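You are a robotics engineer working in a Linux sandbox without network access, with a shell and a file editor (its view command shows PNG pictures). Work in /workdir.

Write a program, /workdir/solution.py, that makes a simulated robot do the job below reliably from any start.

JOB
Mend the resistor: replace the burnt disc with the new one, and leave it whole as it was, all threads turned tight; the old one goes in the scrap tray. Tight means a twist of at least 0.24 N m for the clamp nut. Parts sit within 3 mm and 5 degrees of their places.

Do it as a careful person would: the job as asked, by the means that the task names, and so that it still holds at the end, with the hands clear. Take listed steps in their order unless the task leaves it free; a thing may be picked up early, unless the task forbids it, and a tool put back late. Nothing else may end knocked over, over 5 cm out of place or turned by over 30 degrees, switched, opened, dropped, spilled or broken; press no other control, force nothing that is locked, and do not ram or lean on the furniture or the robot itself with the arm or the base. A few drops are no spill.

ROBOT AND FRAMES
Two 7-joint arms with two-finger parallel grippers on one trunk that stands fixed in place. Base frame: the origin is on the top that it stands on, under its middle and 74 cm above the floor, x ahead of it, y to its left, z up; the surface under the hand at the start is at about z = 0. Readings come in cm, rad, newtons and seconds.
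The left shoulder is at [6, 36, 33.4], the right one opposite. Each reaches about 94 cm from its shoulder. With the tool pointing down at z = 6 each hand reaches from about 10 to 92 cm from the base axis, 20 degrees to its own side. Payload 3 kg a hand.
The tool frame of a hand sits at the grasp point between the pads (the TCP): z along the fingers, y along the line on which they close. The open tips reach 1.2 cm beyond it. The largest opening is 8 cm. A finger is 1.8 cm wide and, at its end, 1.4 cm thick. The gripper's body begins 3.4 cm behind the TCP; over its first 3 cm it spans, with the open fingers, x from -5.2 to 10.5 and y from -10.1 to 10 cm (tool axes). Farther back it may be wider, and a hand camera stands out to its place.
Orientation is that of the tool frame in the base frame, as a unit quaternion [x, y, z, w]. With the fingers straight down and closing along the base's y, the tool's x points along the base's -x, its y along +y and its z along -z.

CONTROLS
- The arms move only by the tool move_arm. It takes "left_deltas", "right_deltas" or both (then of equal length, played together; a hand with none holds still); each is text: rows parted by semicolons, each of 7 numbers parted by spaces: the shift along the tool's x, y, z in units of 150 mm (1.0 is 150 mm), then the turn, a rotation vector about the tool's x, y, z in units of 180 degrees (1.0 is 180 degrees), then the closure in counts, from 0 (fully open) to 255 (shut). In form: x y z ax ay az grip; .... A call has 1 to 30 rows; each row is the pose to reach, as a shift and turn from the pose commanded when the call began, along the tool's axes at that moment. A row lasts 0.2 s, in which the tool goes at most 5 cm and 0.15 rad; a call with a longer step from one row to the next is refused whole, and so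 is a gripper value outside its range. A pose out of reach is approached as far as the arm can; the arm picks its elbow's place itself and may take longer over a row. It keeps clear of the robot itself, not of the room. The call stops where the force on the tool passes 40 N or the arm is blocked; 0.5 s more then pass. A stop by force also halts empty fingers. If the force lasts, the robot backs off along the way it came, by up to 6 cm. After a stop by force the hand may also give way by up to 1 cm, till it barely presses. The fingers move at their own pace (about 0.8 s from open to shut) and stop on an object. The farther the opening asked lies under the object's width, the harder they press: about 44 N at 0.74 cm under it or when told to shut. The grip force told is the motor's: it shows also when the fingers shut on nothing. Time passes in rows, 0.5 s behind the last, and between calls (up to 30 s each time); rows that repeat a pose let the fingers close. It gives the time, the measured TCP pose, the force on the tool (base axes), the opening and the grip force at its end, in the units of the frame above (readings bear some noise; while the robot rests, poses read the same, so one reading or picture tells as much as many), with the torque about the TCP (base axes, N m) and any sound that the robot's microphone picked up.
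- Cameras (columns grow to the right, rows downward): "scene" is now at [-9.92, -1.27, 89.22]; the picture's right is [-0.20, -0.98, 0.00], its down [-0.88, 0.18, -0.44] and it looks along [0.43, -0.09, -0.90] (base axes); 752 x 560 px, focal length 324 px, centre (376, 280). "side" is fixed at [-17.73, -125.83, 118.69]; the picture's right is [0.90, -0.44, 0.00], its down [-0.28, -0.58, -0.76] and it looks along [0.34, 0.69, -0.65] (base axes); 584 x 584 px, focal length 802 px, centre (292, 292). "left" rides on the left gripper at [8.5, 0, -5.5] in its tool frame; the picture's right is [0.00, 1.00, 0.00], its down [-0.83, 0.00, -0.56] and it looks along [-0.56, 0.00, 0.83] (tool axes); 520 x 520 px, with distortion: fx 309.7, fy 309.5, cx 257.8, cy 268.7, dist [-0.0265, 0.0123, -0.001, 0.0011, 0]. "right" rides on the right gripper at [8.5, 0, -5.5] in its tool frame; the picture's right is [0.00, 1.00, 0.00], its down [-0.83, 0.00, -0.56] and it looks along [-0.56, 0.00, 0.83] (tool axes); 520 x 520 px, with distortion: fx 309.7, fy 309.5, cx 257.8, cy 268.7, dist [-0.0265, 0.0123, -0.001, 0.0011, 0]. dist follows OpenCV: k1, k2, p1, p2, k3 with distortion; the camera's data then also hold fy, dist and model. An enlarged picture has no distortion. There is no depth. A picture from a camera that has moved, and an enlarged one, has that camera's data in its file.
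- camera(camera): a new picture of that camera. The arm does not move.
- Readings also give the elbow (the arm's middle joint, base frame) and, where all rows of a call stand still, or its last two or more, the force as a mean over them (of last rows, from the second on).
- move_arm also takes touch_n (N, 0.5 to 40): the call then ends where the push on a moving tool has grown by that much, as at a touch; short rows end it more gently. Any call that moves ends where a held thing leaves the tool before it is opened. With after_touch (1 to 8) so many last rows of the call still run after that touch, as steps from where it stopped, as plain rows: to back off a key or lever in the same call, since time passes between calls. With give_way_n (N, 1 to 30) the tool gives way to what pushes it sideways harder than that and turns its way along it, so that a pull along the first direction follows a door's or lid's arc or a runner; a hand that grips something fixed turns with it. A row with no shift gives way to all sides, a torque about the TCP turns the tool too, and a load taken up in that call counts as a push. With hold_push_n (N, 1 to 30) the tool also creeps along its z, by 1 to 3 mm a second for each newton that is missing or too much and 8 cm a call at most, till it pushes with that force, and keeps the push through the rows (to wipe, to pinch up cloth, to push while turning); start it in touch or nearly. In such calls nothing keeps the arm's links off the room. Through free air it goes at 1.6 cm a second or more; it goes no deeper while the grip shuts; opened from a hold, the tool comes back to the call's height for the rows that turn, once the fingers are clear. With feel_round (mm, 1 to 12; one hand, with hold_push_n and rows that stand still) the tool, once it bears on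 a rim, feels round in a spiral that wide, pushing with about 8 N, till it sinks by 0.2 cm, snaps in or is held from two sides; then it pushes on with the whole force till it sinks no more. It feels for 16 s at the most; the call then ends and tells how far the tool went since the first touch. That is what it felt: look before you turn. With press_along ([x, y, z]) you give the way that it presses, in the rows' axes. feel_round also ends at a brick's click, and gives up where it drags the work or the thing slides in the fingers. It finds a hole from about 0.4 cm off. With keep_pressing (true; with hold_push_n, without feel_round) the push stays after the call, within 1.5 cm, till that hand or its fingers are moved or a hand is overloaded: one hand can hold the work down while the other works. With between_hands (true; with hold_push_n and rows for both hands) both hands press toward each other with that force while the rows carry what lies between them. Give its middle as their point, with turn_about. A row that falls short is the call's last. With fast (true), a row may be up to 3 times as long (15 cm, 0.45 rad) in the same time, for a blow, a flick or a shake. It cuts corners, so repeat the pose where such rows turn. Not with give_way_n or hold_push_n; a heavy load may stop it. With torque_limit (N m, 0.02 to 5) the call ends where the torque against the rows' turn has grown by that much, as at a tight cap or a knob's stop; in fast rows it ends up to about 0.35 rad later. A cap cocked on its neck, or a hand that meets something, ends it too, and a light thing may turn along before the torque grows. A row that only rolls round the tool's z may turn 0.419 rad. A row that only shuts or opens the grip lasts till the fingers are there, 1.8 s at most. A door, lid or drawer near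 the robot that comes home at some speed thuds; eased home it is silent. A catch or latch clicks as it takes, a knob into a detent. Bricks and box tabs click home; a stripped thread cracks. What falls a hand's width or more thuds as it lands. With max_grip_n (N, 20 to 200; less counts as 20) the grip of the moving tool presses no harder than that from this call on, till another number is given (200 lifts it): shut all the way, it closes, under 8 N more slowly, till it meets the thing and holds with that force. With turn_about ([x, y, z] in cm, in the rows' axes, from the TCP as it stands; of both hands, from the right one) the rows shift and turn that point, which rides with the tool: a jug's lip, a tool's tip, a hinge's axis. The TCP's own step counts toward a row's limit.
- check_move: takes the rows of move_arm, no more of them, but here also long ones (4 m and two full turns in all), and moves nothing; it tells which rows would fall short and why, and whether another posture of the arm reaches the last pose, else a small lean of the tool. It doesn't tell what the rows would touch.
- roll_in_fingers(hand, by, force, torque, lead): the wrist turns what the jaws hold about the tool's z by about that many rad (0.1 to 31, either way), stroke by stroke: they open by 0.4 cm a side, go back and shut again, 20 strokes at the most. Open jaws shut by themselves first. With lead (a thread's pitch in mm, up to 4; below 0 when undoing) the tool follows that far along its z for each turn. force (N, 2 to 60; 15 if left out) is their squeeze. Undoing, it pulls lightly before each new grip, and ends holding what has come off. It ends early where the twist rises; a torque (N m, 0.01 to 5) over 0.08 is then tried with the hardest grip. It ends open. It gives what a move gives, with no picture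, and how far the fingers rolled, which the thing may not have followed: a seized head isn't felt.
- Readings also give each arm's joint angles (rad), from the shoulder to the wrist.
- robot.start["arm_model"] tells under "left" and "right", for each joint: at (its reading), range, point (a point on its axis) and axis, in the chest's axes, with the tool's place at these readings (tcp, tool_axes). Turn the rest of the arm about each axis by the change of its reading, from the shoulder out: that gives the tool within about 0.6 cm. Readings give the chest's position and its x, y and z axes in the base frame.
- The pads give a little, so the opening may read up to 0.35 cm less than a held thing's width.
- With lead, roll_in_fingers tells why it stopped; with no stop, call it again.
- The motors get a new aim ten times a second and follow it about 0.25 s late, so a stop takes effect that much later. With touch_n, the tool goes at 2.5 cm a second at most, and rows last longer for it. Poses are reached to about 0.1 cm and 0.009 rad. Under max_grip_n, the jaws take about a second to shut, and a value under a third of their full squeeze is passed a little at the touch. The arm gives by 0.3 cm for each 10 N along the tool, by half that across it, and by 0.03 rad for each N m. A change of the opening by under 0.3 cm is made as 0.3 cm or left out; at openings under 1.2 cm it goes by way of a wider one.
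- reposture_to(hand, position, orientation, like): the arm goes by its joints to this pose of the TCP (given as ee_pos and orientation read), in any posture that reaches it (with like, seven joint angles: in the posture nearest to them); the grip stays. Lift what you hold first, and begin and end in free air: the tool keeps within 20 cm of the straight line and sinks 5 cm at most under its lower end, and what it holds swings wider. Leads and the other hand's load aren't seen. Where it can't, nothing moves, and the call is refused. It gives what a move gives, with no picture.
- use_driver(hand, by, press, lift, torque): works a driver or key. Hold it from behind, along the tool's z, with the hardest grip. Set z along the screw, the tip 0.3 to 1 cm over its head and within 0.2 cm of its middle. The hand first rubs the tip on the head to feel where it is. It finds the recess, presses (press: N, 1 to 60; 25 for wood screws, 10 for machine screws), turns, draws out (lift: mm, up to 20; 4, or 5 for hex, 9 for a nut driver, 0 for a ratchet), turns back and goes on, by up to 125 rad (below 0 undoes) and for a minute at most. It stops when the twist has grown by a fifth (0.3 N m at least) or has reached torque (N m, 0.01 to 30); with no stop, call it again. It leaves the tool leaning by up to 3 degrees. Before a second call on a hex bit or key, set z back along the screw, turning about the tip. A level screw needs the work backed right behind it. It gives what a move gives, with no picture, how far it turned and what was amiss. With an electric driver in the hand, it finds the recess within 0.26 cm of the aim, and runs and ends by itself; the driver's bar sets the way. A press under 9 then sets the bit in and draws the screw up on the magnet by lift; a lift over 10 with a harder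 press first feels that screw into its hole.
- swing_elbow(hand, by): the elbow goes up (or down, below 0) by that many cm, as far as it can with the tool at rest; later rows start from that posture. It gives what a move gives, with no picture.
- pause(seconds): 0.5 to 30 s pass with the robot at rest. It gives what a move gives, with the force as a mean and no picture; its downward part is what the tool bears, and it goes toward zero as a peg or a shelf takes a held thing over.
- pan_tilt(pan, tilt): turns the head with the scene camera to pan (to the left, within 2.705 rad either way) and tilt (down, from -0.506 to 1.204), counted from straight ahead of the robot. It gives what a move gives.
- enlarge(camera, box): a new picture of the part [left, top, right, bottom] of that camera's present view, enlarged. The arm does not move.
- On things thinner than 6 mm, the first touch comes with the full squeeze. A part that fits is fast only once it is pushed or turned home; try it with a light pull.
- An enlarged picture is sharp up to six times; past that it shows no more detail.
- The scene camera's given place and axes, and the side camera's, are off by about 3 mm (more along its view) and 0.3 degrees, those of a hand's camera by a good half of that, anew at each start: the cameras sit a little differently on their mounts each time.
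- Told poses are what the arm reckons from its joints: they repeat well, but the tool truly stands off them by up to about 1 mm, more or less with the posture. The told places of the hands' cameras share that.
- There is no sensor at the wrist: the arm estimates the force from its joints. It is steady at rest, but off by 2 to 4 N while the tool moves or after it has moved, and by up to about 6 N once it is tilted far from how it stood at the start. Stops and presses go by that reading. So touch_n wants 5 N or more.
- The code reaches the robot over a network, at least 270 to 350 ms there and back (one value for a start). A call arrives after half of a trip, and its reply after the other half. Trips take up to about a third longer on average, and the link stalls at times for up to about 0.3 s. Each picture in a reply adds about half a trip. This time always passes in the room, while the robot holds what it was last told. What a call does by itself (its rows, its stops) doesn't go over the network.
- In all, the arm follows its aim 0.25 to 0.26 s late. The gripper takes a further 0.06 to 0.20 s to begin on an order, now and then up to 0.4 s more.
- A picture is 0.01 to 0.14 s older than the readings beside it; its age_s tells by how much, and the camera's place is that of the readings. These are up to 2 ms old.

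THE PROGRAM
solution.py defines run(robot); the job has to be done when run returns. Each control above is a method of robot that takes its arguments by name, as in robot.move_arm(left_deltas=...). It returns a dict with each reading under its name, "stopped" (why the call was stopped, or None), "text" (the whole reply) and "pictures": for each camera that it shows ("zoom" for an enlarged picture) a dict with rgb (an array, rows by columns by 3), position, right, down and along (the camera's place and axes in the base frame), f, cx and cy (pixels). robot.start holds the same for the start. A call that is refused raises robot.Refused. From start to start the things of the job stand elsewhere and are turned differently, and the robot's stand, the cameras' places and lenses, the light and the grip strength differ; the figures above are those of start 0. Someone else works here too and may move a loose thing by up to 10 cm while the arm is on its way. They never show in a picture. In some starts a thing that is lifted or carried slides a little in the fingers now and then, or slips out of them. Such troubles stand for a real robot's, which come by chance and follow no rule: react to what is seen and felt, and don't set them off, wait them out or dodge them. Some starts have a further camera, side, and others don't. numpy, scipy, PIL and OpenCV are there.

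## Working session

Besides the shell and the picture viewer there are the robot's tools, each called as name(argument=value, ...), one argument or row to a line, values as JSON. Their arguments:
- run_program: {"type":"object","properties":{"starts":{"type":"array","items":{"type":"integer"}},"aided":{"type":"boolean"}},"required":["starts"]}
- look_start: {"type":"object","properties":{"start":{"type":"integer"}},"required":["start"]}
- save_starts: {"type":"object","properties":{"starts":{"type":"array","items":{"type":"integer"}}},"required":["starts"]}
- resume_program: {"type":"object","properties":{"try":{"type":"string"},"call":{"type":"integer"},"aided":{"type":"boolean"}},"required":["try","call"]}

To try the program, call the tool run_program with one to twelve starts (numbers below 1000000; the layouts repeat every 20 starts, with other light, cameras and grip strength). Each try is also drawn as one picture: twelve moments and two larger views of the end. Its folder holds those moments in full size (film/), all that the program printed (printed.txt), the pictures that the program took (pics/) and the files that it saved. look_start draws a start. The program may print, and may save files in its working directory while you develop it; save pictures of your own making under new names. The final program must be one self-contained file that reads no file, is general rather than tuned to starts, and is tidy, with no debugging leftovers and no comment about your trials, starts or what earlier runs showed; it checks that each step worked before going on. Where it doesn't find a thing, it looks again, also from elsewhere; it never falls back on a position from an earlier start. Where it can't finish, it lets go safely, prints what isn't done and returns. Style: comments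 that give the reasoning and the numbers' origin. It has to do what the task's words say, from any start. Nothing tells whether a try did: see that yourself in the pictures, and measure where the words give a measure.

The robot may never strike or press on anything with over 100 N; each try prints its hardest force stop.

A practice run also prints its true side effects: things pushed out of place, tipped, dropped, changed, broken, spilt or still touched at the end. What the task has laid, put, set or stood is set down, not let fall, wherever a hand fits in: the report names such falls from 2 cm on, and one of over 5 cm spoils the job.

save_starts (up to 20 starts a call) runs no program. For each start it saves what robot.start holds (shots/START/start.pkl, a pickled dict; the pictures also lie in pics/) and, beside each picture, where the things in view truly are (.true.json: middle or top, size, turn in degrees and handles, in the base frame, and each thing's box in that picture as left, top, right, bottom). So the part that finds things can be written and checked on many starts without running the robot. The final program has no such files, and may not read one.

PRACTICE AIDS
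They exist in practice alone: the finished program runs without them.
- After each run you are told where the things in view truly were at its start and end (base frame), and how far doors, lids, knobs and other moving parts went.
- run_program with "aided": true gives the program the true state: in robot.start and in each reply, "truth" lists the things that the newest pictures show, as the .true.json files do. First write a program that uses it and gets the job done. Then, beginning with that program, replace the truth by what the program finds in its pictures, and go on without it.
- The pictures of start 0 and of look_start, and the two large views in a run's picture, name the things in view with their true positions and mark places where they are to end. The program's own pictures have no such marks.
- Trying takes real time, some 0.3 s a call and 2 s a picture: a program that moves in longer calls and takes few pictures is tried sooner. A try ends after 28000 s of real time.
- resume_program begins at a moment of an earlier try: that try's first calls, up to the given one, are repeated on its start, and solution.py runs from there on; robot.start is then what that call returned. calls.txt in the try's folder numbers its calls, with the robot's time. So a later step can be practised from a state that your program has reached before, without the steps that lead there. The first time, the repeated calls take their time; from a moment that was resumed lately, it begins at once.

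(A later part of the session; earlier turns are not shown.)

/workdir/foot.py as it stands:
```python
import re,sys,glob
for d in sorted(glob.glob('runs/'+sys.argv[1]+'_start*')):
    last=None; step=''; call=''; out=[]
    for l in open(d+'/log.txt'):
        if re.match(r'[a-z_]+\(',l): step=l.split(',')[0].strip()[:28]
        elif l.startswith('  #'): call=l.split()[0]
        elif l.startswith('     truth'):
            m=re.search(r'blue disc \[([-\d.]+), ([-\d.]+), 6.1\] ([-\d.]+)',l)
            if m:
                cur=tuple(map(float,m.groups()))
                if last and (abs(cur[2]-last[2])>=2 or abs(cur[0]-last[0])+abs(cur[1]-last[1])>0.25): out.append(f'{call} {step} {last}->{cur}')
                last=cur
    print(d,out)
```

```bash
cd /workdir; ls; ls runs | tail -15; python3 foot.py 034
```

```text
build.sh
foot.py
kin.py
lg.sh
lib0.py
mont.py
off.py
pics
pk.py
runs
shots
solution.py
src
src_018
src_022
src_029
start0
sub.py
t11.py
t_col.py
t_col2.py
t_mc.py
t_mc2.py
t_top.py
tl.sh
tmp
tp.py
tr.py
tr.sh
ts.py
tv.py
031_start35
032_start33
033_start35
034_start33
034_start35
034_start36
034_start39
034_start40
034_start41
034_start44
034_start47
034_start49
034_start50
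034_start53
034_start55
runs/034_start33 ['#22 close_on(clamp nut (26.0, 4.6, -90.0)->(25.9, 4.3, 66.0)', '#25 close_on(clamp nut (25.9, 4.3, 66.0)->(26.0, 4.7, 71.0)', '#29 close_on(clamp nut (26.0, 4.7, 71.0)->(25.9, 4.5, 74.0)', '#304 slide_on(Pose(point=array([2 (26.0, 4.5, 75.0)->(26.2, 4.5, 73.0)', '#313 stroke(288.0 (26.2, 4.5, 73.0)->(26.2, 4.3, 70.0)', '#319 stroke(288.0 (26.1, 4.3, 70.0)->(25.9, 4.5, 65.0)']
runs/034_start35 []
runs/034_start36 []
runs/034_start39 ['#249 stroke(157.658968419215 (21.0, 4.6, -92.0)->(21.2, 4.5, -93.0)', '#276 stroke(12.0) (21.2, 4.4, -93.0)->(20.8, 4.5, -97.0)']
runs/034_start40 []
runs/034_start41 []
runs/034_start44 []
runs/034_start47 ['#211 slide_on(Pose(point=array([2 (25.9, -0.5, -91.0)->(25.5, -0.3, -87.0)']
runs/034_start49 ['#244 stroke(288.0 (25.9, -0.6, -90.0)->(26.1, -0.3, -94.0)', '#250 stroke(288.0 (26.1, -0.3, -94.0)->(26.0, -0.7, -100.0)', '#255 stroke(288.0 (26.0, -0.7, -100.0)->(26.1, -0.3, -109.0)', '#286 stroke(12.0) (26.1, -0.4, -109.0)->(25.7, -0.4, -113.0)']
runs/034_start50 ['#216 holds_fast() (31.0, -0.5, -89.0)->(30.8, -0.5, -87.0)', '#257 stroke(140.0 (30.9, -0.6, -87.0)->(30.7, -0.4, -89.0)', '#266 stroke(12.0) (30.6, -0.4, -89.0)->(30.8, -0.3, -90.0)']
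runs/034_start53 ['#29 close_on(clamp nut (26.1, 4.5, -89.0)->(25.9, 4.6, -88.0)', '#42 close_on(clamp nut (25.9, 4.6, -88.0)->(26.0, 4.3, -84.0)', '#45 close_on(clamp nut (26.0, 4.3, -84.0)->(25.9, 4.6, -81.0)']
runs/034_start55 ['#313 stroke(12.0) (30.9, -0.5, -89.0)->(30.7, -0.3, -91.0)', '#322 stroke(12.0) (30.7, -0.3, -91.0)->(30.5, -0.1, -94.0)', '#329 stroke(12.0) (30.5, -0.1, -94.0)->(31.2, -0.7, -101.0)', '#334 stroke(12.0) (31.1, -0.6, -101.0)->(30.9, -0.6, -104.0)']
```

```bash
cd /workdir; cat src/a_head.py src/d_arm.py
```

```text
"""Replace the burnt disc of the pulse resistor.

The nut is undone, the parts above the burnt disc are lifted off the rod and set on the mat, the
burnt disc goes into the scrap tray, and the new disc and the other parts go back in their order.
The head camera finds things to about a centimetre. The hand cameras then measure them to a few
tenths of a millimetre, by fitting each part's known outline to the edges in the picture.

Lengths are in cm, in the base frame. Angles of the tool (yaw, lean) are in degrees.
"""
from contextlib import suppress
from dataclasses import dataclass

import cv2
import numpy as np
from scipy.spatial.transform import Rotation

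UP = np.array([0.0, 0.0, 1.0])


class Setback(Exception):
    """A step did not work; it is tried again after a new look at everything."""


class Trouble(Exception):
    """The job cannot go on."""


# ----------------------------------------------------------------------------------------------
# The things of the job. Sizes are those of the parts, as measured in close-up pictures.
# ----------------------------------------------------------------------------------------------

@dataclass(frozen=True)
class Kind:
    """A round part. Heights count from its underside."""
    radius: float
    height: float
    drums: tuple     # its solid body, as cylinders (radius, from height, to height)
    rings: tuple     # the circles that show as edges (radius, height)
    colour: str      # of its flat faces; the rims mirror the mat
    hold: float      # TCP height of an upright hand: the fingertips stay off what lies under it

    @property
    def shape(self):
        return self.drums, self.rings


BORE = 0.55
NUT = Kind(1.66, 1.9, ((1.0, 0.0, 0.5), (1.66, 0.5, 1.9)),      # a 12-sided knob on a collar
           ((1.66, 0.5), (1.66, 1.9), (0.41, 1.9)), "dark", 1.65)
PLATE = Kind(2.0, 1.2, ((2.0, 0.0, 1.2),), ((2.0, 0.0), (2.0, 1.2), (BORE, 1.2)), "brass", 1.45)
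FIN = Kind(2.72, 1.4, ((2.72, 0.0, 1.4),), ((2.72, 0.0), (2.72, 1.4), (BORE, 1.4)), "grey", 1.45)
DISC_BODY = ((2.2, 0.1, 2.1), (2.1, 0.0, 2.2))                  # its edges are chamfered by 1 mm
DISC_EDGES = ((2.2, 0.1), (2.2, 2.1), (2.1, 2.2), (BORE, 2.2))
DISC = Kind(2.2, 2.2, DISC_BODY, DISC_EDGES, "grey", 2.15)
BURNT = Kind(2.2, 2.2, DISC_BODY, DISC_EDGES, "dark", 2.15)

SEAT = 5.0                                            # the stack begins this high, on the insulator
ROD_TOP = 17.1
ROD = ((0.5, SEAT, 15.3), (0.36, 15.3, ROD_TOP))      # a sleeve, then an M8 stud
STUD_TIP = ((0.4, ROD_TOP - 0.12), (0.3, ROD_TOP))    # the two edges of its chamfer
PITCH = 0.125
FOOT, TRAY, DISH = (10.0, 13.0, 1.0), (12.0, 13.0, 3.0), (12.0, 13.0, 1.6)   # depth, width, height
LEAFLET = (13.5, 42.0, 26.5)                          # an A3 sheet that leans back by its depth
POLE = 4.0                                            # radius of the head's pole, at the origin
MAT_COLOUR = np.array([70.0, 100.0, 80.0])            # as the cameras show it in plain light


def unit(vector):
    return vector / np.linalg.norm(vector, axis=-1, keepdims=True)


def heading(degrees):
    return np.array([np.cos(np.radians(degrees)), np.sin(np.radians(degrees)), 0.0])


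def circle(radius):
    return radius * np.array([heading(degrees) for degrees in range(0, 360, 10)])


def turned(degrees):
    """The matrix of a turn about the upright."""
    return Rotation.from_rotvec(UP * np.radians(degrees)).as_matrix()


def flat(point):
    return np.array([point[0], point[1], 0.0])


def grid(reach, step):
    """Level offsets on a square grid, out to this reach."""
    line = np.arange(-round(reach / step), round(reach / step) + 1) * step
    x, y = np.meshgrid(line, line, indexing="ij")
    return np.stack([x.ravel(), y.ravel(), np.zeros(x.size)], axis=1)


def on_mat(points, radius):
    """Where a thing of this radius can lie: within the mat, and beside the robot's pole."""
    x, y = points[..., 0], points[..., 1]
    return (x > -5) & (x < 70) & (np.abs(y) < 58) & (np.hypot(x, y) > POLE + radius)


# ----------------------------------------------------------------------------------------------
# Moving
# ----------------------------------------------------------------------------------------------

ROW_SHIFT, ROW_TURN, ROW_ROLL = 4.5, 0.135, 0.4     # cm and rad: a little under the limits of a row
CALL_ROWS = 23                                      # keeps the turn of one call under 180 degrees
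TOUCH = 6.0                                         # N: above the 2 to 4 N by which the reading errs
GIVE = 0.03                                         # cm for each N along the tool
STILL = (0, 0, 0), (0, 0, 0)                        # a row without shift or turn


class Arm:
    """One arm with its gripper and hand camera."""

    def __init__(self, robot, side):
        self.robot, self.side, self.reply = robot, side, robot.start
        self.linkage = Linkage(robot.start, side)
        self.shoulder = self.linkage.model["point"][0]
        self.first_view = View(robot.start["pictures"][side])
        self.first_point, self.first_axes = self.point, self.axes
        self.first_angles = self.reading("joint angles")
        self.camera_error = np.zeros(3)      # in the tool frame: by this it sees things out of place
        self.camera_gain = self.first_view.gain
        self.opening = float(self.reading("gripper_width"))
        self.held_width = 0.0

    def reading(self, name):
        return np.array(self.reply[f"{self.side}_{name}"], float)

    @property
    def point(self):
        return self.reading("ee_pos")

    @property
    def axes(self):
        return Rotation.from_quat(self.reading("orientation")).as_matrix()

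    def bearing(self, point):
        """The direction from the shoulder to a point, in degrees."""
        x, y, _ = point - self.shoulder
        return np.degrees(np.arctan2(y, x))

    @property
    def pose(self):
        """The measured pose. Its yaw counts on past 180 degrees: the last joint tells how far."""
        model, (_, across, along) = self.linkage.model, self.axes.T
        wrist = self.reading("joint angles")[6] * (model["axis"][6] @ model["tool_axes"][2])
        roughly = self.bearing(self.point) - np.degrees(wrist)
        yaw = roughly + (np.degrees(np.arctan2(-across[0], across[1])) - roughly + 180) % 360 - 180
        return Pose(self.point, yaw, np.degrees(np.arctan2(-along @ heading(yaw), -along[2])))

    def rows_to(self, poses):
        """These poses as rows: a shift in cm and a turn in rad, along the tool's present axes."""
        point, axes, turn, rows = self.point, self.axes, np.zeros(3), []
        for pose in poses:
            # Past half a turn, the rotation vector has to grow on instead of flipping over.
            short = Rotation.from_matrix(axes.T @ pose.axes).as_rotvec()
            long = short - 2 * np.pi * unit(short + 1e-12)
            turn = short if np.linalg.norm(short - turn) < np.linalg.norm(long - turn) else long
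            rows.append(((pose.point - point) @ axes, turn))
        return rows

    def deltas(self, rows):
        closure = round(255 * max(1 - self.opening / 8, 0))
        lines = [" ".join(f"{n:.5f}" for n in (*np.divide(shift, 15), *np.divide(turn, np.pi)))
                 for shift, turn in rows]
        return {f"{self.side}_deltas": "; ".join(f"{line} {closure}" for line in lines)}

    def can_follow(self, poses):
        """Whether the joints allow this way, and it keeps clear of the robot itself."""
        return "fall short" not in self.robot.check_move(**self.deltas(self.rows_to(poses)))["text"]

    def play(self, rows, **options):
        """Run rows; True unless an asked touch or twist ended them."""
        self.reply = self.robot.move_arm(**self.deltas(rows), **options)
        if self.reading("gripper_width") < self.held_width - 0.8:
            self.held_width = 0.0
            raise Setback("the part slipped out of the fingers")
        if self.reply["stopped"] and not options:
            raise Setback(f"the arm was stopped ({self.reply['stopped']})")
        return not self.reply["stopped"]

    def move(self, *goals, step=ROW_SHIFT, **options):
        """Go straight through these poses; True unless an asked touch ended the move."""
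        goals = list(goals)
        while goals:
            poses = [self.pose]
            while goals and len(poses) <= CALL_ROWS:
                last, goal, room = poses[-1], goals[0], CALL_ROWS + 1 - len(poses)
                turn = np.radians(np.hypot(goal.yaw - last.yaw, goal.lean - last.lean))
                count = int(max(np.linalg.norm(goal.point - last.point) / step, turn / ROW_TURN)) + 1
                poses += [last.toward(goal, (row + 1) / count) for row in range(min(count, room))]
                if count <= room:
                    goals.pop(0)
            if not self.play(self.rows_to(poses[1:]), **options):
                return False
            if not options and np.linalg.norm(self.point - poses[-1].point) > 1.0:
                raise Setback("the arm fell short of a pose")
        return True

    def travel(self, goal):
        self.move(*route(self.pose, goal))

    def get_up(self):
        """Rise by feel; where the folded arm bars the way, step away from the shoulder and go on."""
        for _ in range(4):
            pose = self.pose
            untouched = self.move(pose.at_height(max(pose.point[2], TRAVEL)), touch_n=TOUCH)
            if self.point[2] > TRAVEL - 2:
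                return
            if untouched:
                self.move(self.pose.at(self.point + 2 * heading(self.bearing(self.point))), touch_n=TOUCH)

    def reposture(self, goal):
        """Go to this pose by the joints, in the posture that the arm began in, if that can be done."""
        with suppress(self.robot.Refused):
            self.reply = self.robot.reposture_to(
                hand=self.side, position=goal.point.tolist(), like=self.first_angles.tolist(),
                orientation=Rotation.from_matrix(goal.axes).as_quat().tolist())

    def roll(self, degrees, step=ROW_ROLL, **options):
        """Turn about the fingers' own direction; pointing down, above 0 is anticlockwise."""
        angle = np.radians(degrees)
        turns = np.linspace(0, -angle, int(abs(angle) / step) + 2)
        return self.play([((0, 0, 0), (0, 0, turn)) for turn in turns], **options)

    def press(self, force):
        """Bear down on what the upright hand holds, by aiming as much deeper as the arm gives."""
        self.play([((0, 0, GIVE * (force - self.reading("force")[2])), (0, 0, 0))])

    def feel_for_hole(self):
        """Press the held part straight down, and spiral round until it slides on."""
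        self.play([STILL, STILL], hold_push_n=8, feel_round=4, press_along=(-UP @ self.axes).tolist())

    def open(self, width):
        self.opening, self.held_width = width, 0.0
        self.play([STILL])

    def grip(self, width):
        """Shut the fingers; True if they stop on a thing of this width (the pads give a little)."""
        self.open(0.0)
        if -0.5 < self.reading("gripper_width") - width < 0.2:
            self.held_width = width
        return self.held_width > 0

    def look(self, point, radius):
        """An enlarged picture of what lies within this radius of a point."""
        as_at_first = self.first_point + self.first_axes @ ((point - self.point) @ self.axes)
        reply = self.robot.enlarge(camera=self.side, box=self.first_view.box_round(as_at_first, radius))
        view = View(reply["pictures"]["zoom"], -self.axes @ self.camera_error, self.camera_gain)
        self.camera_gain = view.gain
        return view
```

```bash
cd /workdir; cat src/e_job.py
```

```text
# ----------------------------------------------------------------------------------------------
# The job
# ----------------------------------------------------------------------------------------------

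HOME = np.array([36.0, 54.0, 44.0])   # of the left hand, the right one opposite: off the head's view
MIDDLE = np.array([35.0, 0.0, 0.0])   # of the mat
PALM = 3.4          # from the TCP back to the gripper's body
LEAN = 37.0         # low on the rod the palm would hit its tip; leaning, it passes 5 mm behind it
TRAY_LEAN = 30.0    # steeper, so that the hand's ridge stays 1 cm over the tray's rim
FLOOR = 0.4         # of the tray and of the dish
HOVER = 7.0         # from this far over its goal the hand takes its last look
PLAY = 1.4          # the open fingers stand this much wider than the part
NEAR_ROBOT = 16.0   # nothing is set down at a smaller x: the arms' columns stand there
FOLDED = 37.0       # nearer than this to its shoulder, the arm's elbow is close to its stop
STRETCHED = 82.0    # farther than this from its shoulder, even the leaning hand does not get
PUSHED = 10.0       # how far somebody may move a loose thing
STACK_FIT = 0.5     # lower than GOOD_FIT: the rings have play, which costs a true fit many edges
TRIES = 8           # of each step

TIGHT = 0.24        # N m, as the job asks
TWIST_DOUBT = 0.1   # N m: how well the twist can be measured
NUT_PLAY = 0.9      # the fingers open by this much between two strokes
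THREAD = 6 * PITCH  # the nut's way from where the thread takes to where it meets the plate
STROKE = 288.0      # degrees: what the wrist can turn, with 20 to spare at either end
FIRST_TURN = 160.0  # degrees: enough for the thread to hold the nut
BY_FEEL = 110.0     # degrees: more than the count of the turns can be out by
PUSH = 15.0         # N down on the nut: the loose foot then stands 0.7 N m instead of 0.45


@dataclass(eq=False)
class Part:
    name: str
    kind: Kind
    where: str = "rod"           # or "mat" (the dish counts as that), "hand", "tray" or "lost"
    base: np.ndarray = None      # middle of its underside where it lies on the mat, or was lost
    raised: float = 0.0          # the nut, over its seat on the rod
    lean: float = 0.0            # of the hand that holds it level
    bad_yaws: tuple = ()         # from where the hand failed to get it or to see it

    @property
    def width(self):
        return 2 * self.kind.radius

    def hold(self, lean):
        """The TCP's place from its underside. A leaning finger's corner hangs 1.5 cm under the TCP."""
        return UP * (max(self.kind.height - 0.3, 1.65) if lean else self.kind.hold)

    def lean_at(self, seat):
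        """The lean that the hand needs to hold it at this height on the rod."""
        return 0.0 if seat + self.kind.hold + PALM > ROD_TOP + 0.5 else LEAN


class Job:
    def __init__(self, robot):
        self.robot = robot
        self.arm, self.idle_arm = Arm(robot, "right"), Arm(robot, "left")
        self.head = View(robot.start["pictures"]["scene"])
        self.stack = [Part(name, kind) for name, kind in (      # the order that the leaflet shows
            ("lowest disc", DISC), ("lower fin", FIN), ("middle disc", DISC), ("upper fin", FIN),
            ("top disc", DISC), ("pressure plate", PLATE), ("clamp nut", NUT))]
        self.nut, self.new_disc = self.stack[-1], Part("new disc", DISC, "mat")
        self.parts = self.stack + [self.new_disc]
        self.rod = self.foot = self.tray = self.dish = self.leaflet = None

    def mend(self):
        self.persist(self.get_ready)
        self.persist(self.calibrate)
        taken_off = []
        while not self.persist(self.burnt_is_on_top):
            taken_off.append(self.stack[-1])
            self.persist(self.bring, self.stack[-1], "mat")
        self.persist(self.bring, self.stack[-1], "tray")
        for part in [self.new_disc] + taken_off[::-1]:
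            self.persist(self.bring, part, "rod")
        self.persist(self.tighten)
        self.go_home()

    def get_ready(self):
        self.idle_arm.travel(Pose(HOME, 0.0))
        self.survey()

    def persist(self, step, *arguments):
        """Do a step. After a setback, see anew where everything stands, and go on from there."""
        for tried in range(TRIES):
            try:
                if tried:
                    self.free_the_hand()
                    self.survey()
                return step(*arguments)
            except Setback as setback:
                print(f"Setback: {setback}.")
        raise Trouble(f"a step failed {TRIES} times")

    def bring(self, part, goal):
        """Get a part to the mat, the tray or the rod, stage by stage from wherever it is."""
        for _ in range(TRIES):
            if part.where == goal:
                return
            if part.where == "lost":
                self.search(part)
            elif part.where == "rod":
                self.lift_off(part)
            elif part.where == "mat":
                self.pick_up(part, part.lean_at(self.top) if goal == "rod" else LEAN)
            else:
                {"mat": self.park, "tray": self.scrap, "rod": self.mount}[goal](part)
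        raise Setback(f"the {part.name} does not get to the {goal}")

    @property
    def held(self):
        return next((part for part in self.parts if part.where == "hand"), None)

    def free_the_hand(self):
        """Keep a part that is safely in the hand; else open, so as not to drag the resistor along."""
        if part := self.held:
            point = self.arm.point
            at_rod = np.linalg.norm(flat(point) - self.rod) < 1.5 and point[2] < ROD_TOP + 1.3
            if at_rod or not self.arm.held_width:
                part.where, part.base = "lost", flat(point)
        if not self.held:
            self.arm.open(max(self.arm.opening, 2 * FIN.radius + PLAY))

    def go_home(self):
        """Take the hand out of the head's view, and the arm out of any awkward posture."""
        home = Pose(HOME * [1, -1, 1], 0.0, self.held.lean if self.held else 0.0)
        if self.arm.can_follow(waypoints(self.arm.pose, home)):
            self.arm.travel(home)
        else:
            self.arm.get_up()
        if self.arm.point[2] > TRAVEL - 2:
            self.arm.reposture(home)

    # ---- Knowing where things are ----

    def overviews(self, near, radius):
        """Pictures of this part of the mat: from the head, then from the hand in three places."""
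        self.go_home()
        reply = self.robot.enlarge(camera="scene", box=self.head.box_round(near, radius))
        yield View(reply["pictures"]["zoom"], gain=self.head.gain)
        for y in (-25.0, 0.0, 22.0):
            self.arm.travel(Pose(np.array([38.0, y, 40.0]), 0.0, LEAN))      # the camera looks down
            yield self.arm.look(near, radius)

    def survey(self):
        """Find the resistor, the tray, the dish and the leaflet."""
        wanted = {"resistor": box_marks(FOOT, "dark"), "tray": box_marks(TRAY, "red"),
                  "dish": box_marks(DISH, "white"), "leaflet": leaflet_marks()}
        found = {}
        for view in self.overviews(MIDDLE, 48.0):
            for name in list(wanted):
                *place, score = match_marks(view, wanted[name], MIDDLE, 55.0)
                if score > 0.35:
                    found[name] = place
                    del wanted[name]
            if not wanted:
                break
        else:
            raise Trouble(f"the {' and the '.join(wanted)} could not be found")
        self.foot = Solid(*found["resistor"], FOOT)
        self.tray = Solid(*found["tray"], TRAY, hollow=True)
        self.dish = Solid(*found["dish"], DISH, hollow=True)
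        self.leaflet = leaflet_solids(*found["leaflet"])
        # What the hand camera has measured is kept, unless it is off by more than a survey can be.
        if self.rod is None or np.linalg.norm(self.rod - self.foot.centre) > 1.8:
            self.rod = self.foot.centre
        if self.new_disc.base is None:
            self.new_disc.base = self.dish.centre + FLOOR * UP

    def floor_under(self, point):
        if self.foot.level_gap(point) < 0:
            return FOOT[2]
        return FLOOR if min(self.dish.level_gap(point), self.tray.level_gap(point)) < 0 else 0.0

    def solids(self, but=None, stack=True):
        """All that the hand could knock against, except what it is after."""
        posts = [post(part.base, part.kind.radius, part.kind.height) for part in self.parts
                 if part.where == "mat" and part is not but]
        if stack:
            posts.append(post(self.rod, 3.5, 17.5))
        return [self.foot, self.tray, self.dish, *self.leaflet, *posts]

    @property
    def top(self):
        """The height at which the next part will lie on the rod."""
        return SEAT + sum(part.kind.height for part in self.stack)

    def fit_stack(self, height_doubt=0.05):
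        """Look at the stack: where it stands, if it is as it ought to be now; and the picture."""
        drums, rings, z = list(ROD), [], SEAT
        for part in self.stack:
            z += part.raised
            drums += [(r, z + low, z + high) for r, low, high in part.kind.drums]
            rings += [(r, z + height) for r, height in part.kind.rings]
            z += part.kind.height
        view = self.arm.look(self.rod + UP * (z - 1), 5.0)
        fits = fit_near(view, (drums, rings), self.rod, 2.0, height_doubt)
        if not fits or fits[0].share < STACK_FIT:
            raise Setback("the stack is not where or as it should be")
        return fits[0].base, view

    def measure_rod(self):
        """Measure where the rod stands now: its foot is loose, and slides under small forces."""
        base, view = self.fit_stack()
        # The rings have 0.5 mm of play, so the stud's own tip tells best where the rod is.
        tip = refine(view, (ROD, STUD_TIP), flat(base), UP, 0.01)
        trusted = tip.share > GOOD_FIT and np.linalg.norm(flat(tip.base - base)) < 0.1
        self.rod = flat(tip.base if trusted and self.nut.where != "rod" else base)
        return view

    def calibrate(self):
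        """See the stack from opposite sides: the camera's error cancels in the mean of the two."""
        seen = []
        for turn in (90, 180, 0):
            self.arm.travel(Pose(self.rod + UP * TRAVEL, self.stroke_yaw + turn))
            seen.append((self.fit_stack(height_doubt=0.3)[0], self.arm.axes))
            self.rod = flat(seen[-1][0])
        self.rod = flat(seen[1][0] + seen[2][0]) / 2
        errors = np.array([(base - self.rod) @ axes for base, axes in seen])
        if np.ptp(errors[:, :2], axis=0).max() > 0.2:
            raise Setback("the resistor moved while it was measured")
        self.arm.camera_error = errors.mean(axis=0)

    def locate(self, part):
        """See from close by where the part lies, near its noted place."""
        near = flat(part.base) + UP * self.floor_under(part.base)
        view = self.arm.look(near + UP * part.kind.height / 2, part.kind.radius + 2.5)
        bases = fits_of(view, part.kind, near, 2.4, height_doubt=0.3)
        if not bases:
            part.where = "lost"
            raise Setback(f"the {part.name} is not where it was")
        part.base = bases[0] if abs(bases[0][2] - near[2]) > 0.25 else flat(bases[0]) + near[2] * UP
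        on_red = view.share_of("red", part.base + circle(part.kind.radius + 0.6)) > 0.4
        part.where = "tray" if part.kind is BURNT and on_red else "mat"

    def search(self, part):
        """Find a part that slipped away or was moved: on the rod, near its last place, anywhere."""
        others = [other.base for other in self.parts if other.where in ("mat", "tray")]
        for near, reach in ((flat(part.base), 13.0), (MIDDLE, 45.0)):
            if np.linalg.norm(near - self.rod) < reach and self.fell_on_rod(part):
                return
            for view in self.overviews(near, reach + 3):
                for base in fits_of(view, part.kind, near, reach, height_doubt=0.3):
                    taken = any(np.linalg.norm(flat(base - other)) < 2.0 for other in others)
                    if on_mat(base, part.kind.radius) and not taken:
                        part.where, part.base = "mat", base
                        return
        raise Setback(f"the {part.name} could not be found")

    def shows_on_rod(self, kind, height):
        """Look whether a part of this kind lies at this height on the rod."""
        seat = self.rod + UP * height
        bases = fits_of(self.arm.look(seat, 5.0), kind, seat, 1.0, height_doubt=0.3)
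        return bool(bases) and abs(bases[0][2] - height) < 0.4

    def fell_on_rod(self, part):
        """Look whether the part lies in its place on the rod, and note it if so."""
        raised = THREAD if part is self.nut else 0.0
        pose = self.pose_at_rod(part, self.top)
        self.arm.travel(pose.at_height(TRAVEL))
        if self.shows_on_rod(part.kind, self.top + raised):
            part.where, part.raised = "rod", raised
            self.stack.append(part)
        else:
            part.bad_yaws += (pose.yaw,)      # the next look is from another side
        return part.where == "rod"

    # ---- Choosing poses ----

    def lookout(self, pose, place):
        """Where the hand stops to look before it goes down; drawn back, to see past a held part."""
        above = pose.above(HOVER) if place == "mat" else pose.at_height(TRAVEL)
        back = (7.0 if pose.lean else 2.0) if self.held else 0.0
        return above.at(above.point + back * heading(pose.yaw))

    def visit(self, pose, place):
        """The way to a pose by its lookout, and straight up again."""
        lookout, above = self.lookout(pose, place), pose.above(HOVER)
        down = [lookout.toward(above, 0.5), above, above.toward(pose, 0.5), pose]
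        up = [pose.toward(pose.at_height(TRAVEL + 3), k / 6) for k in range(1, 7)]
        return waypoints(self.arm.pose, lookout) + down + up

    def grips(self, part, base, lean, ahead=0.0):
        """Poses from all sides that hold the part at this place, or that far toward the hand's side."""
        return [Pose(base + part.hold(lean) + ahead * heading(yaw), yaw, lean)
                for yaw in self.stroke_yaw + np.arange(-15, 315, 15)]

    def best_of(self, poses, part, place, roomy=False):
        """The pose with most room for the hand and the joints; None if the hand can't get in and out."""
        ways, yaws = [self.visit(pose, place) for pose in poses], np.array([pose.yaw for pose in poses])
        gap, leeway = self.arm.linkage.rehearse(self.arm.reading("joint angles"), ways, part.width + PLAY,
                                                self.solids(but=part, stack=place != "rod"))
        # Room beyond 1 cm and 0.5 rad is worth nothing more; then the shortest turn decides.
        merit = np.minimum(gap, 1) + np.sqrt(np.clip(leeway, 0, 0.5)) - (leeway < 0.01)
        merit -= np.abs(yaws - self.arm.pose.yaw) / 1000
        merit -= 0.4 * sum(np.abs(yaws - bad) < 20 for bad in part.bad_yaws)
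< truncated lines 298-318 >
...s column and 7 cm from the leaflet.
        own, other = (np.linalg.norm(spots - flat(arm.shoulder), axis=1)
                      for arm in (self.arm, self.idle_arm))
        lacks = [FOLDED - own, own + PUSHED - STRETCHED,
                 17 + PUSHED - other, 7 + PUSHED - self.leaflet[0].level_gap(spots)]
        cramped = np.maximum(lacks, 0).sum(axis=0)
        spots = spots[np.argsort(np.linalg.norm(spots - self.rod, axis=1) + 4 * cramped)]
        for roomy in (True, False):
            for spot in spots[:60]:
                if pose := self.best_of(self.grips(part, spot, part.lean), part, "mat", roomy):
                    return pose
        raise Setback(f"there is no room for the {part.name}")

    # ---- Taking ----

    def hover_over_top(self, yaw=None):
        """Bring the open hand over the stack's top part; gives the pose that grips it, and a picture."""
        part = self.stack[-1]
        pose = self.pose_at_rod(part, self.top - part.kind.height + part.raised)
        pose = Pose(pose.point, pose.yaw if yaw is None else yaw, pose.lean)
        self.arm.opening = part.width + PLAY
        self.arm.travel(pose.at_height(TRAVEL))
        view = self.measure_rod()
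        return pose.at(self.rod + UP * pose.point[2]), view

    def burnt_is_on_top(self):
        if not self.stack:
            raise Trouble("no disc is burnt")
        part = self.stack[-1]
        if part.kind is DISC:
            _, view = self.hover_over_top()
            if view.share_of("black", face_of(DISC, self.rod + UP * (self.top - DISC.height))) > 0.5:
                part.name, part.kind = "burnt disc", BURNT
        return part.kind is BURNT

    def close_on(self, part, pose):
        """Come straight down round a part, by feel, and grip it."""
        self.arm.move(pose.at_height(self.arm.point[2]))
        self.arm.move(pose, touch_n=TOUCH)
        if self.arm.point[2] - pose.point[2] > 0.3 or not self.arm.grip(part.width):
            part.bad_yaws += (pose.yaw,)
            raise Setback(f"the fingers did not get round the {part.name}")
        part.lean, part.bad_yaws = pose.lean, ()

    def lift_off(self, part):
        """Take the top part off the rod."""
        if part is self.nut:
            self.undo()
        else:
            # A fin overhangs the disc under it, so the pads can take in the whole height of its rim.
            pose, _ = self.hover_over_top()
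            self.close_on(part, pose.above(-0.4 if part.kind is FIN else 0.0))
        self.stack.pop()
        part.where = "hand"
        # Slowly and by feel, so that a ring that jams does not lift the resistor with it.
        clear = self.arm.pose.at_height(ROD_TOP + 0.5 + part.hold(part.lean)[2])
        if not any(self.arm.move(clear, touch_n=TOUCH + 2) for _ in range(4)):
            raise Setback(f"the {part.name} sticks on the rod")

    def pick_up(self, part, wanted_lean):
        """Take a part from where it lies, with this lean if there is room for it. Look first."""
        for lean in (wanted_lean, LEAN - wanted_lean, LEAN / 2):
            if pose := self.best_of(self.grips(part, part.base, lean), part, "mat"):
                break
        else:
            part.where = "lost"
            raise Setback(f"the hand cannot get at the {part.name}")
        self.arm.opening = part.width + PLAY
        self.arm.travel(self.lookout(pose, "mat"))
        self.locate(part)
        if part.where == "mat":
            self.close_on(part, pose.at(part.base + part.hold(pose.lean)))
            part.where = "hand"

    # ---- Putting ----

    def set_down(self, part, pose):
        """Lower the part till it touches, let go, and see that it lies there."""
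        self.arm.move(pose.above(HOVER), pose.above(3.5))
        self.arm.move(pose.above(0.8), touch_n=TOUCH)
        self.arm.move(pose.above(-0.8), step=0.2, touch_n=TOUCH)
        if self.arm.point[2] - pose.point[2] > 0.6:
            raise Setback(f"something is in the way of the {part.name}")
        self.arm.open(part.width + PLAY)
        part.where, part.base = "lost", flat(pose.point)
        self.arm.move(pose.above(HOVER))
        self.locate(part)

    def park(self, part):
        pose = self.free_spot(part)
        self.arm.travel(self.lookout(pose, "mat"))
        spot, reach = flat(pose.point), part.kind.radius + 1.5
        if self.arm.look(spot, reach + 1).share_of("mat", spot + grid(reach, 0.5)) < 0.85:
            raise Setback(f"something lies where the {part.name} was to go")
        self.set_down(part, pose)

    def scrap(self, part):
        """Lay the burnt disc in the tray. That stands so near the shoulder that the hand has to lean."""
        if not part.lean:
            return self.park(part)
        # Tipped by the steeper hand, the disc's edge hangs 3 mm lower. Near the tray's wall the
        # hand's ridge comes down outside the rim, so there the hand may keep its lean.
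        middle = self.tray.centre + FLOOR * UP
        steep = [pose for ahead in (-1.5, 0.0, 1.5)
                 for pose in self.grips(part, middle + 0.3 * UP, TRAY_LEAN, ahead)]
        pose = self.best_of(steep + self.grips(part, middle, LEAN, ahead=2.7), part, "tray")
        if pose is None:
            raise Setback("the hand cannot get at the tray")
        self.arm.travel(self.lookout(pose, "tray"))
        view = self.arm.look(self.tray.centre, 14.0)
        centre, yaw, score = match_marks(view, box_marks(TRAY, "red"), self.tray.centre, 4.0)
        shift = centre - self.tray.centre
        if score < 0.5 or np.linalg.norm(shift) > 2.5:
            raise Setback("the tray is not where it was")
        self.tray.centre, self.tray.yaw = centre, yaw
        self.set_down(part, pose.at(pose.point + shift))

    def measure_grip(self, part):
        """The held part's underside in the tool frame and the lean that makes it level.

        None if it has slid so far in the fingers that it had better be gripped anew.
        """
        pose, axes = self.arm.pose, self.arm.axes
        base = pose.point - part.hold(part.lean)
        view = self.arm.look(base + UP * part.kind.height / 2, part.kind.radius + 1.3)
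        level = fit_near(view, part.kind.shape, base, 0.6, height_doubt=0.3)[0]
        tipped = refine(view, part.kind.shape, level.base, UP, 0.3, hinge=axes[:, 1])
        fit = tipped if tipped.share > level.share + 0.05 else level
        tilt = np.degrees(np.arcsin(fit.axis @ heading(pose.yaw)))
        if fit.share < GOOD_FIT or abs(tilt) > 4 or np.linalg.norm(fit.base - base) > 0.7:
            return None
        return (fit.base - pose.point) @ axes, pose.lean - tilt

    def slide_on(self, goal):
        """Lower the held part down the rod; True once it is felt to lie in its place.

        On the way it may catch on the stud's tip and on the sleeve's rim.
        """
        for _ in range(4):
            if (self.arm.move(goal.above(-0.05), touch_n=TOUCH + 2)
                    and self.arm.move(goal.above(-0.8), step=0.2, touch_n=TOUCH)):
                return False      # nothing bears it
            if self.arm.point[2] - goal.point[2] < 0.25:
                return True
            self.arm.feel_for_hole()
            felt = flat(self.arm.point - goal.point)
            goal, self.rod = goal.at(goal.point + felt), self.rod + felt
        return False

    def mount(self, part):
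        """Put the held part on the rod. One camera measures both, so its errors cancel."""
        if part.lean != part.lean_at(self.top):
            return self.park(part)
        pose = self.pose_at_rod(part, self.top)
        self.arm.travel(self.lookout(pose, "rod"))
        self.measure_rod()
        grip = self.measure_grip(part)
        if grip is None:
            return self.park(part)

        def with_underside_at(height, turn=0.0):
            level = Pose(self.rod, pose.yaw + turn, grip[1])
            return level.at(self.rod + UP * height - level.axes @ grip[0])

        self.arm.move(with_underside_at(ROD_TOP + 2.5))
        self.arm.move(with_underside_at(ROD_TOP + 0.4))      # a short move ends more exactly
        if part is self.nut:
            on_stud = self.slide_on(with_underside_at(self.top + THREAD))
            seated = on_stud and self.start_thread(with_underside_at)
        else:
            seated = self.slide_on(with_underside_at(self.top))
        if not seated:
            self.arm.move(self.arm.pose.at_height(TRAVEL), touch_n=2 * TOUCH)
            raise Setback(f"the {part.name} did not go on the rod")
        self.arm.open(part.width + PLAY)
        self.stack.append(part)
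        part.where = "rod"
        if part is not self.nut:
            self.check_top()

    def check_top(self):
        """Rise, and see that the part last put on lies on the stack."""
        self.arm.move(self.arm.pose.at_height(TRAVEL))
        try:
            self.measure_rod()
        except Setback:
            part = self.stack.pop()
            part.where, part.base = "lost", self.rod
            raise

    # ---- The nut ----

    @property
    def stroke_yaw(self):
        """Where an undoing stroke begins, so that it lies midway in the wrist's range."""
        return self.arm.bearing(self.rod) - 106

    def round_nut(self, yaw):
        """Open the fingers and turn them back to this yaw, at the nut's present height."""
        self.arm.opening, self.arm.held_width = self.nut.width + NUT_PLAY, 0.0
        self.arm.roll(yaw - self.arm.pose.yaw)
        self.arm.move(Pose(self.rod + UP * (self.top - NUT.height + self.nut.raised + NUT.hold), yaw))

    def grip_nut(self):
        if not self.arm.grip(self.nut.width):
            raise Setback("the fingers did not find the nut")

    def holds_fast(self):
        """Try the nut with a light pull; the resistor weighs more than that."""
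        return not self.arm.move(self.arm.pose.above(0.6), step=0.1, touch_n=TOUCH + 1)

    def undo(self):
        """Unscrew the nut stroke by stroke, and end holding it."""
        nut = self.nut
        self.close_on(nut, self.hover_over_top(self.stroke_yaw)[0])
        for _ in range(12):
            if not nut.raised:
                self.arm.press(PUSH)
                self.arm.roll(60.0, step=0.2)
                self.arm.press(0.0)
            self.arm.roll(self.stroke_yaw + STROKE - self.arm.pose.yaw)
            nut.raised = min(nut.raised + PITCH * STROKE / 360, THREAD)
            if nut.raised == THREAD and not self.holds_fast():
                return
            self.round_nut(self.stroke_yaw)
            self.grip_nut()
        raise Setback("the nut does not come off")

    def start_thread(self, with_underside_at):
        """Give the nut on the stud a first turn; True if the thread then holds it."""
        taking = self.top + THREAD
        # About the rod's axis, not the hand's: the nut may sit a little off the middle.
        self.arm.move(*[with_underside_at(taking, turn) for turn in np.linspace(0, -FIRST_TURN, 23)[1:]],
                      hold_push_n=5)
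        self.nut.raised = THREAD - PITCH * FIRST_TURN / 360
        return self.holds_fast()

    def stroke(self, degrees, slow, **limit):
        """Grip the nut, screw it in (slowly and pressing down, if asked) and let go.

        Gives the twist that the nut stood at the end, or None if the limit ended the stroke. The
        reading errs by up to 0.35 N m with the wrist's angle; against the open hand's that drops out.
        """
        start = self.arm.pose.yaw
        if start - degrees < self.stroke_yaw:
            start = self.stroke_yaw + STROKE
        self.round_nut(start)
        self.grip_nut()
        if slow:
            self.arm.press(PUSH)
        free = self.arm.roll(-degrees, step=0.1 if slow else ROW_ROLL, **limit)
        self.nut.raised = max(self.nut.raised - PITCH * (start - self.arm.pose.yaw) / 360, 0.0)
        loaded = self.arm.reading("ft_torque")[2]
        if slow:
            self.arm.press(0.0)      # or the hand would sink when the fingers open
        self.arm.open(self.nut.width + NUT_PLAY)
        return loaded - self.arm.reading("ft_torque")[2] if free else None

    def comes_tight(self):
        """Turn on in steps of 12 degrees, each worth 0.13 N m; False if the nut still runs free.

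        A reading is noisy, and drops where the pads slip over a corner of the knob. So the nut
        counts as tight once the readings' excess over the asked twist adds up to three doubts.
        """
        twists = np.empty(0)
        for _ in range(8):
            twists = np.append(twists, self.stroke(12.0, slow=True))
            if np.maximum(twists - TIGHT, 0).sum() > 3 * TWIST_DOUBT:
                return True
            if twists.mean() < TWIST_DOUBT:
                break
        return False

    def tighten(self):
        """Quick strokes bring the nut near the plate, slow ones onto it, and short ones make it tight."""
        nut = self.nut
        may_bear = self.arm.point[2] > TRAVEL - 1      # the hand comes back after a setback
        if may_bear:
            self.close_on(nut, self.hover_over_top()[0])
        for _ in range(24):
            if may_bear and self.comes_tight():
                break
            left = 360 * nut.raised / PITCH - BY_FEEL
            slow = left < 60
            # The limits lie under the twist that turns the foot; a quick stroke reads less steadily.
            degrees, limit = (140.0, 0.35) if slow else (min(STROKE, left), 0.5)
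            twist = self.stroke(degrees, slow, torque_limit=limit)
            may_bear = twist is None or twist > TWIST_DOUBT
        else:
            raise Setback("the nut did not come tight")
        nut.raised = 0.0
        self.arm.move(self.arm.pose.at_height(TRAVEL))
        if not self.shows_on_rod(NUT, self.top - NUT.height):
            raise Setback("the nut is not down on the plate")

    # ---- Giving up ----

    def let_go(self):
        """Set down what is in the hand, where that can be done, and take the hand away."""
        try:
            self.free_the_hand()
            if self.held:
                self.park(self.held)
            self.go_home()
        except (Setback, Trouble, self.robot.Refused) as why:
            print(f"The hand could not be cleared: {why}.")

    def left_to_do(self):
        undone = [f"the {part.name} is not on the rod" for part in self.parts
                  if part.kind is not BURNT and part.where != "rod"]
        if not any(part.where == "tray" for part in self.parts):
            undone.append("the burnt disc is not in the tray")
        return "; ".join(undone + ["the nut is not known to be tight"])


def run(robot):
    job = Job(robot)
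    try:
        job.mend()
        print("The resistor is mended, and the burnt disc is in the scrap tray.")
    except (Setback, Trouble, robot.Refused) as why:
        job.let_go()
        print(f"Stopped: {why}. Not done: {job.left_to_do()}.")
```

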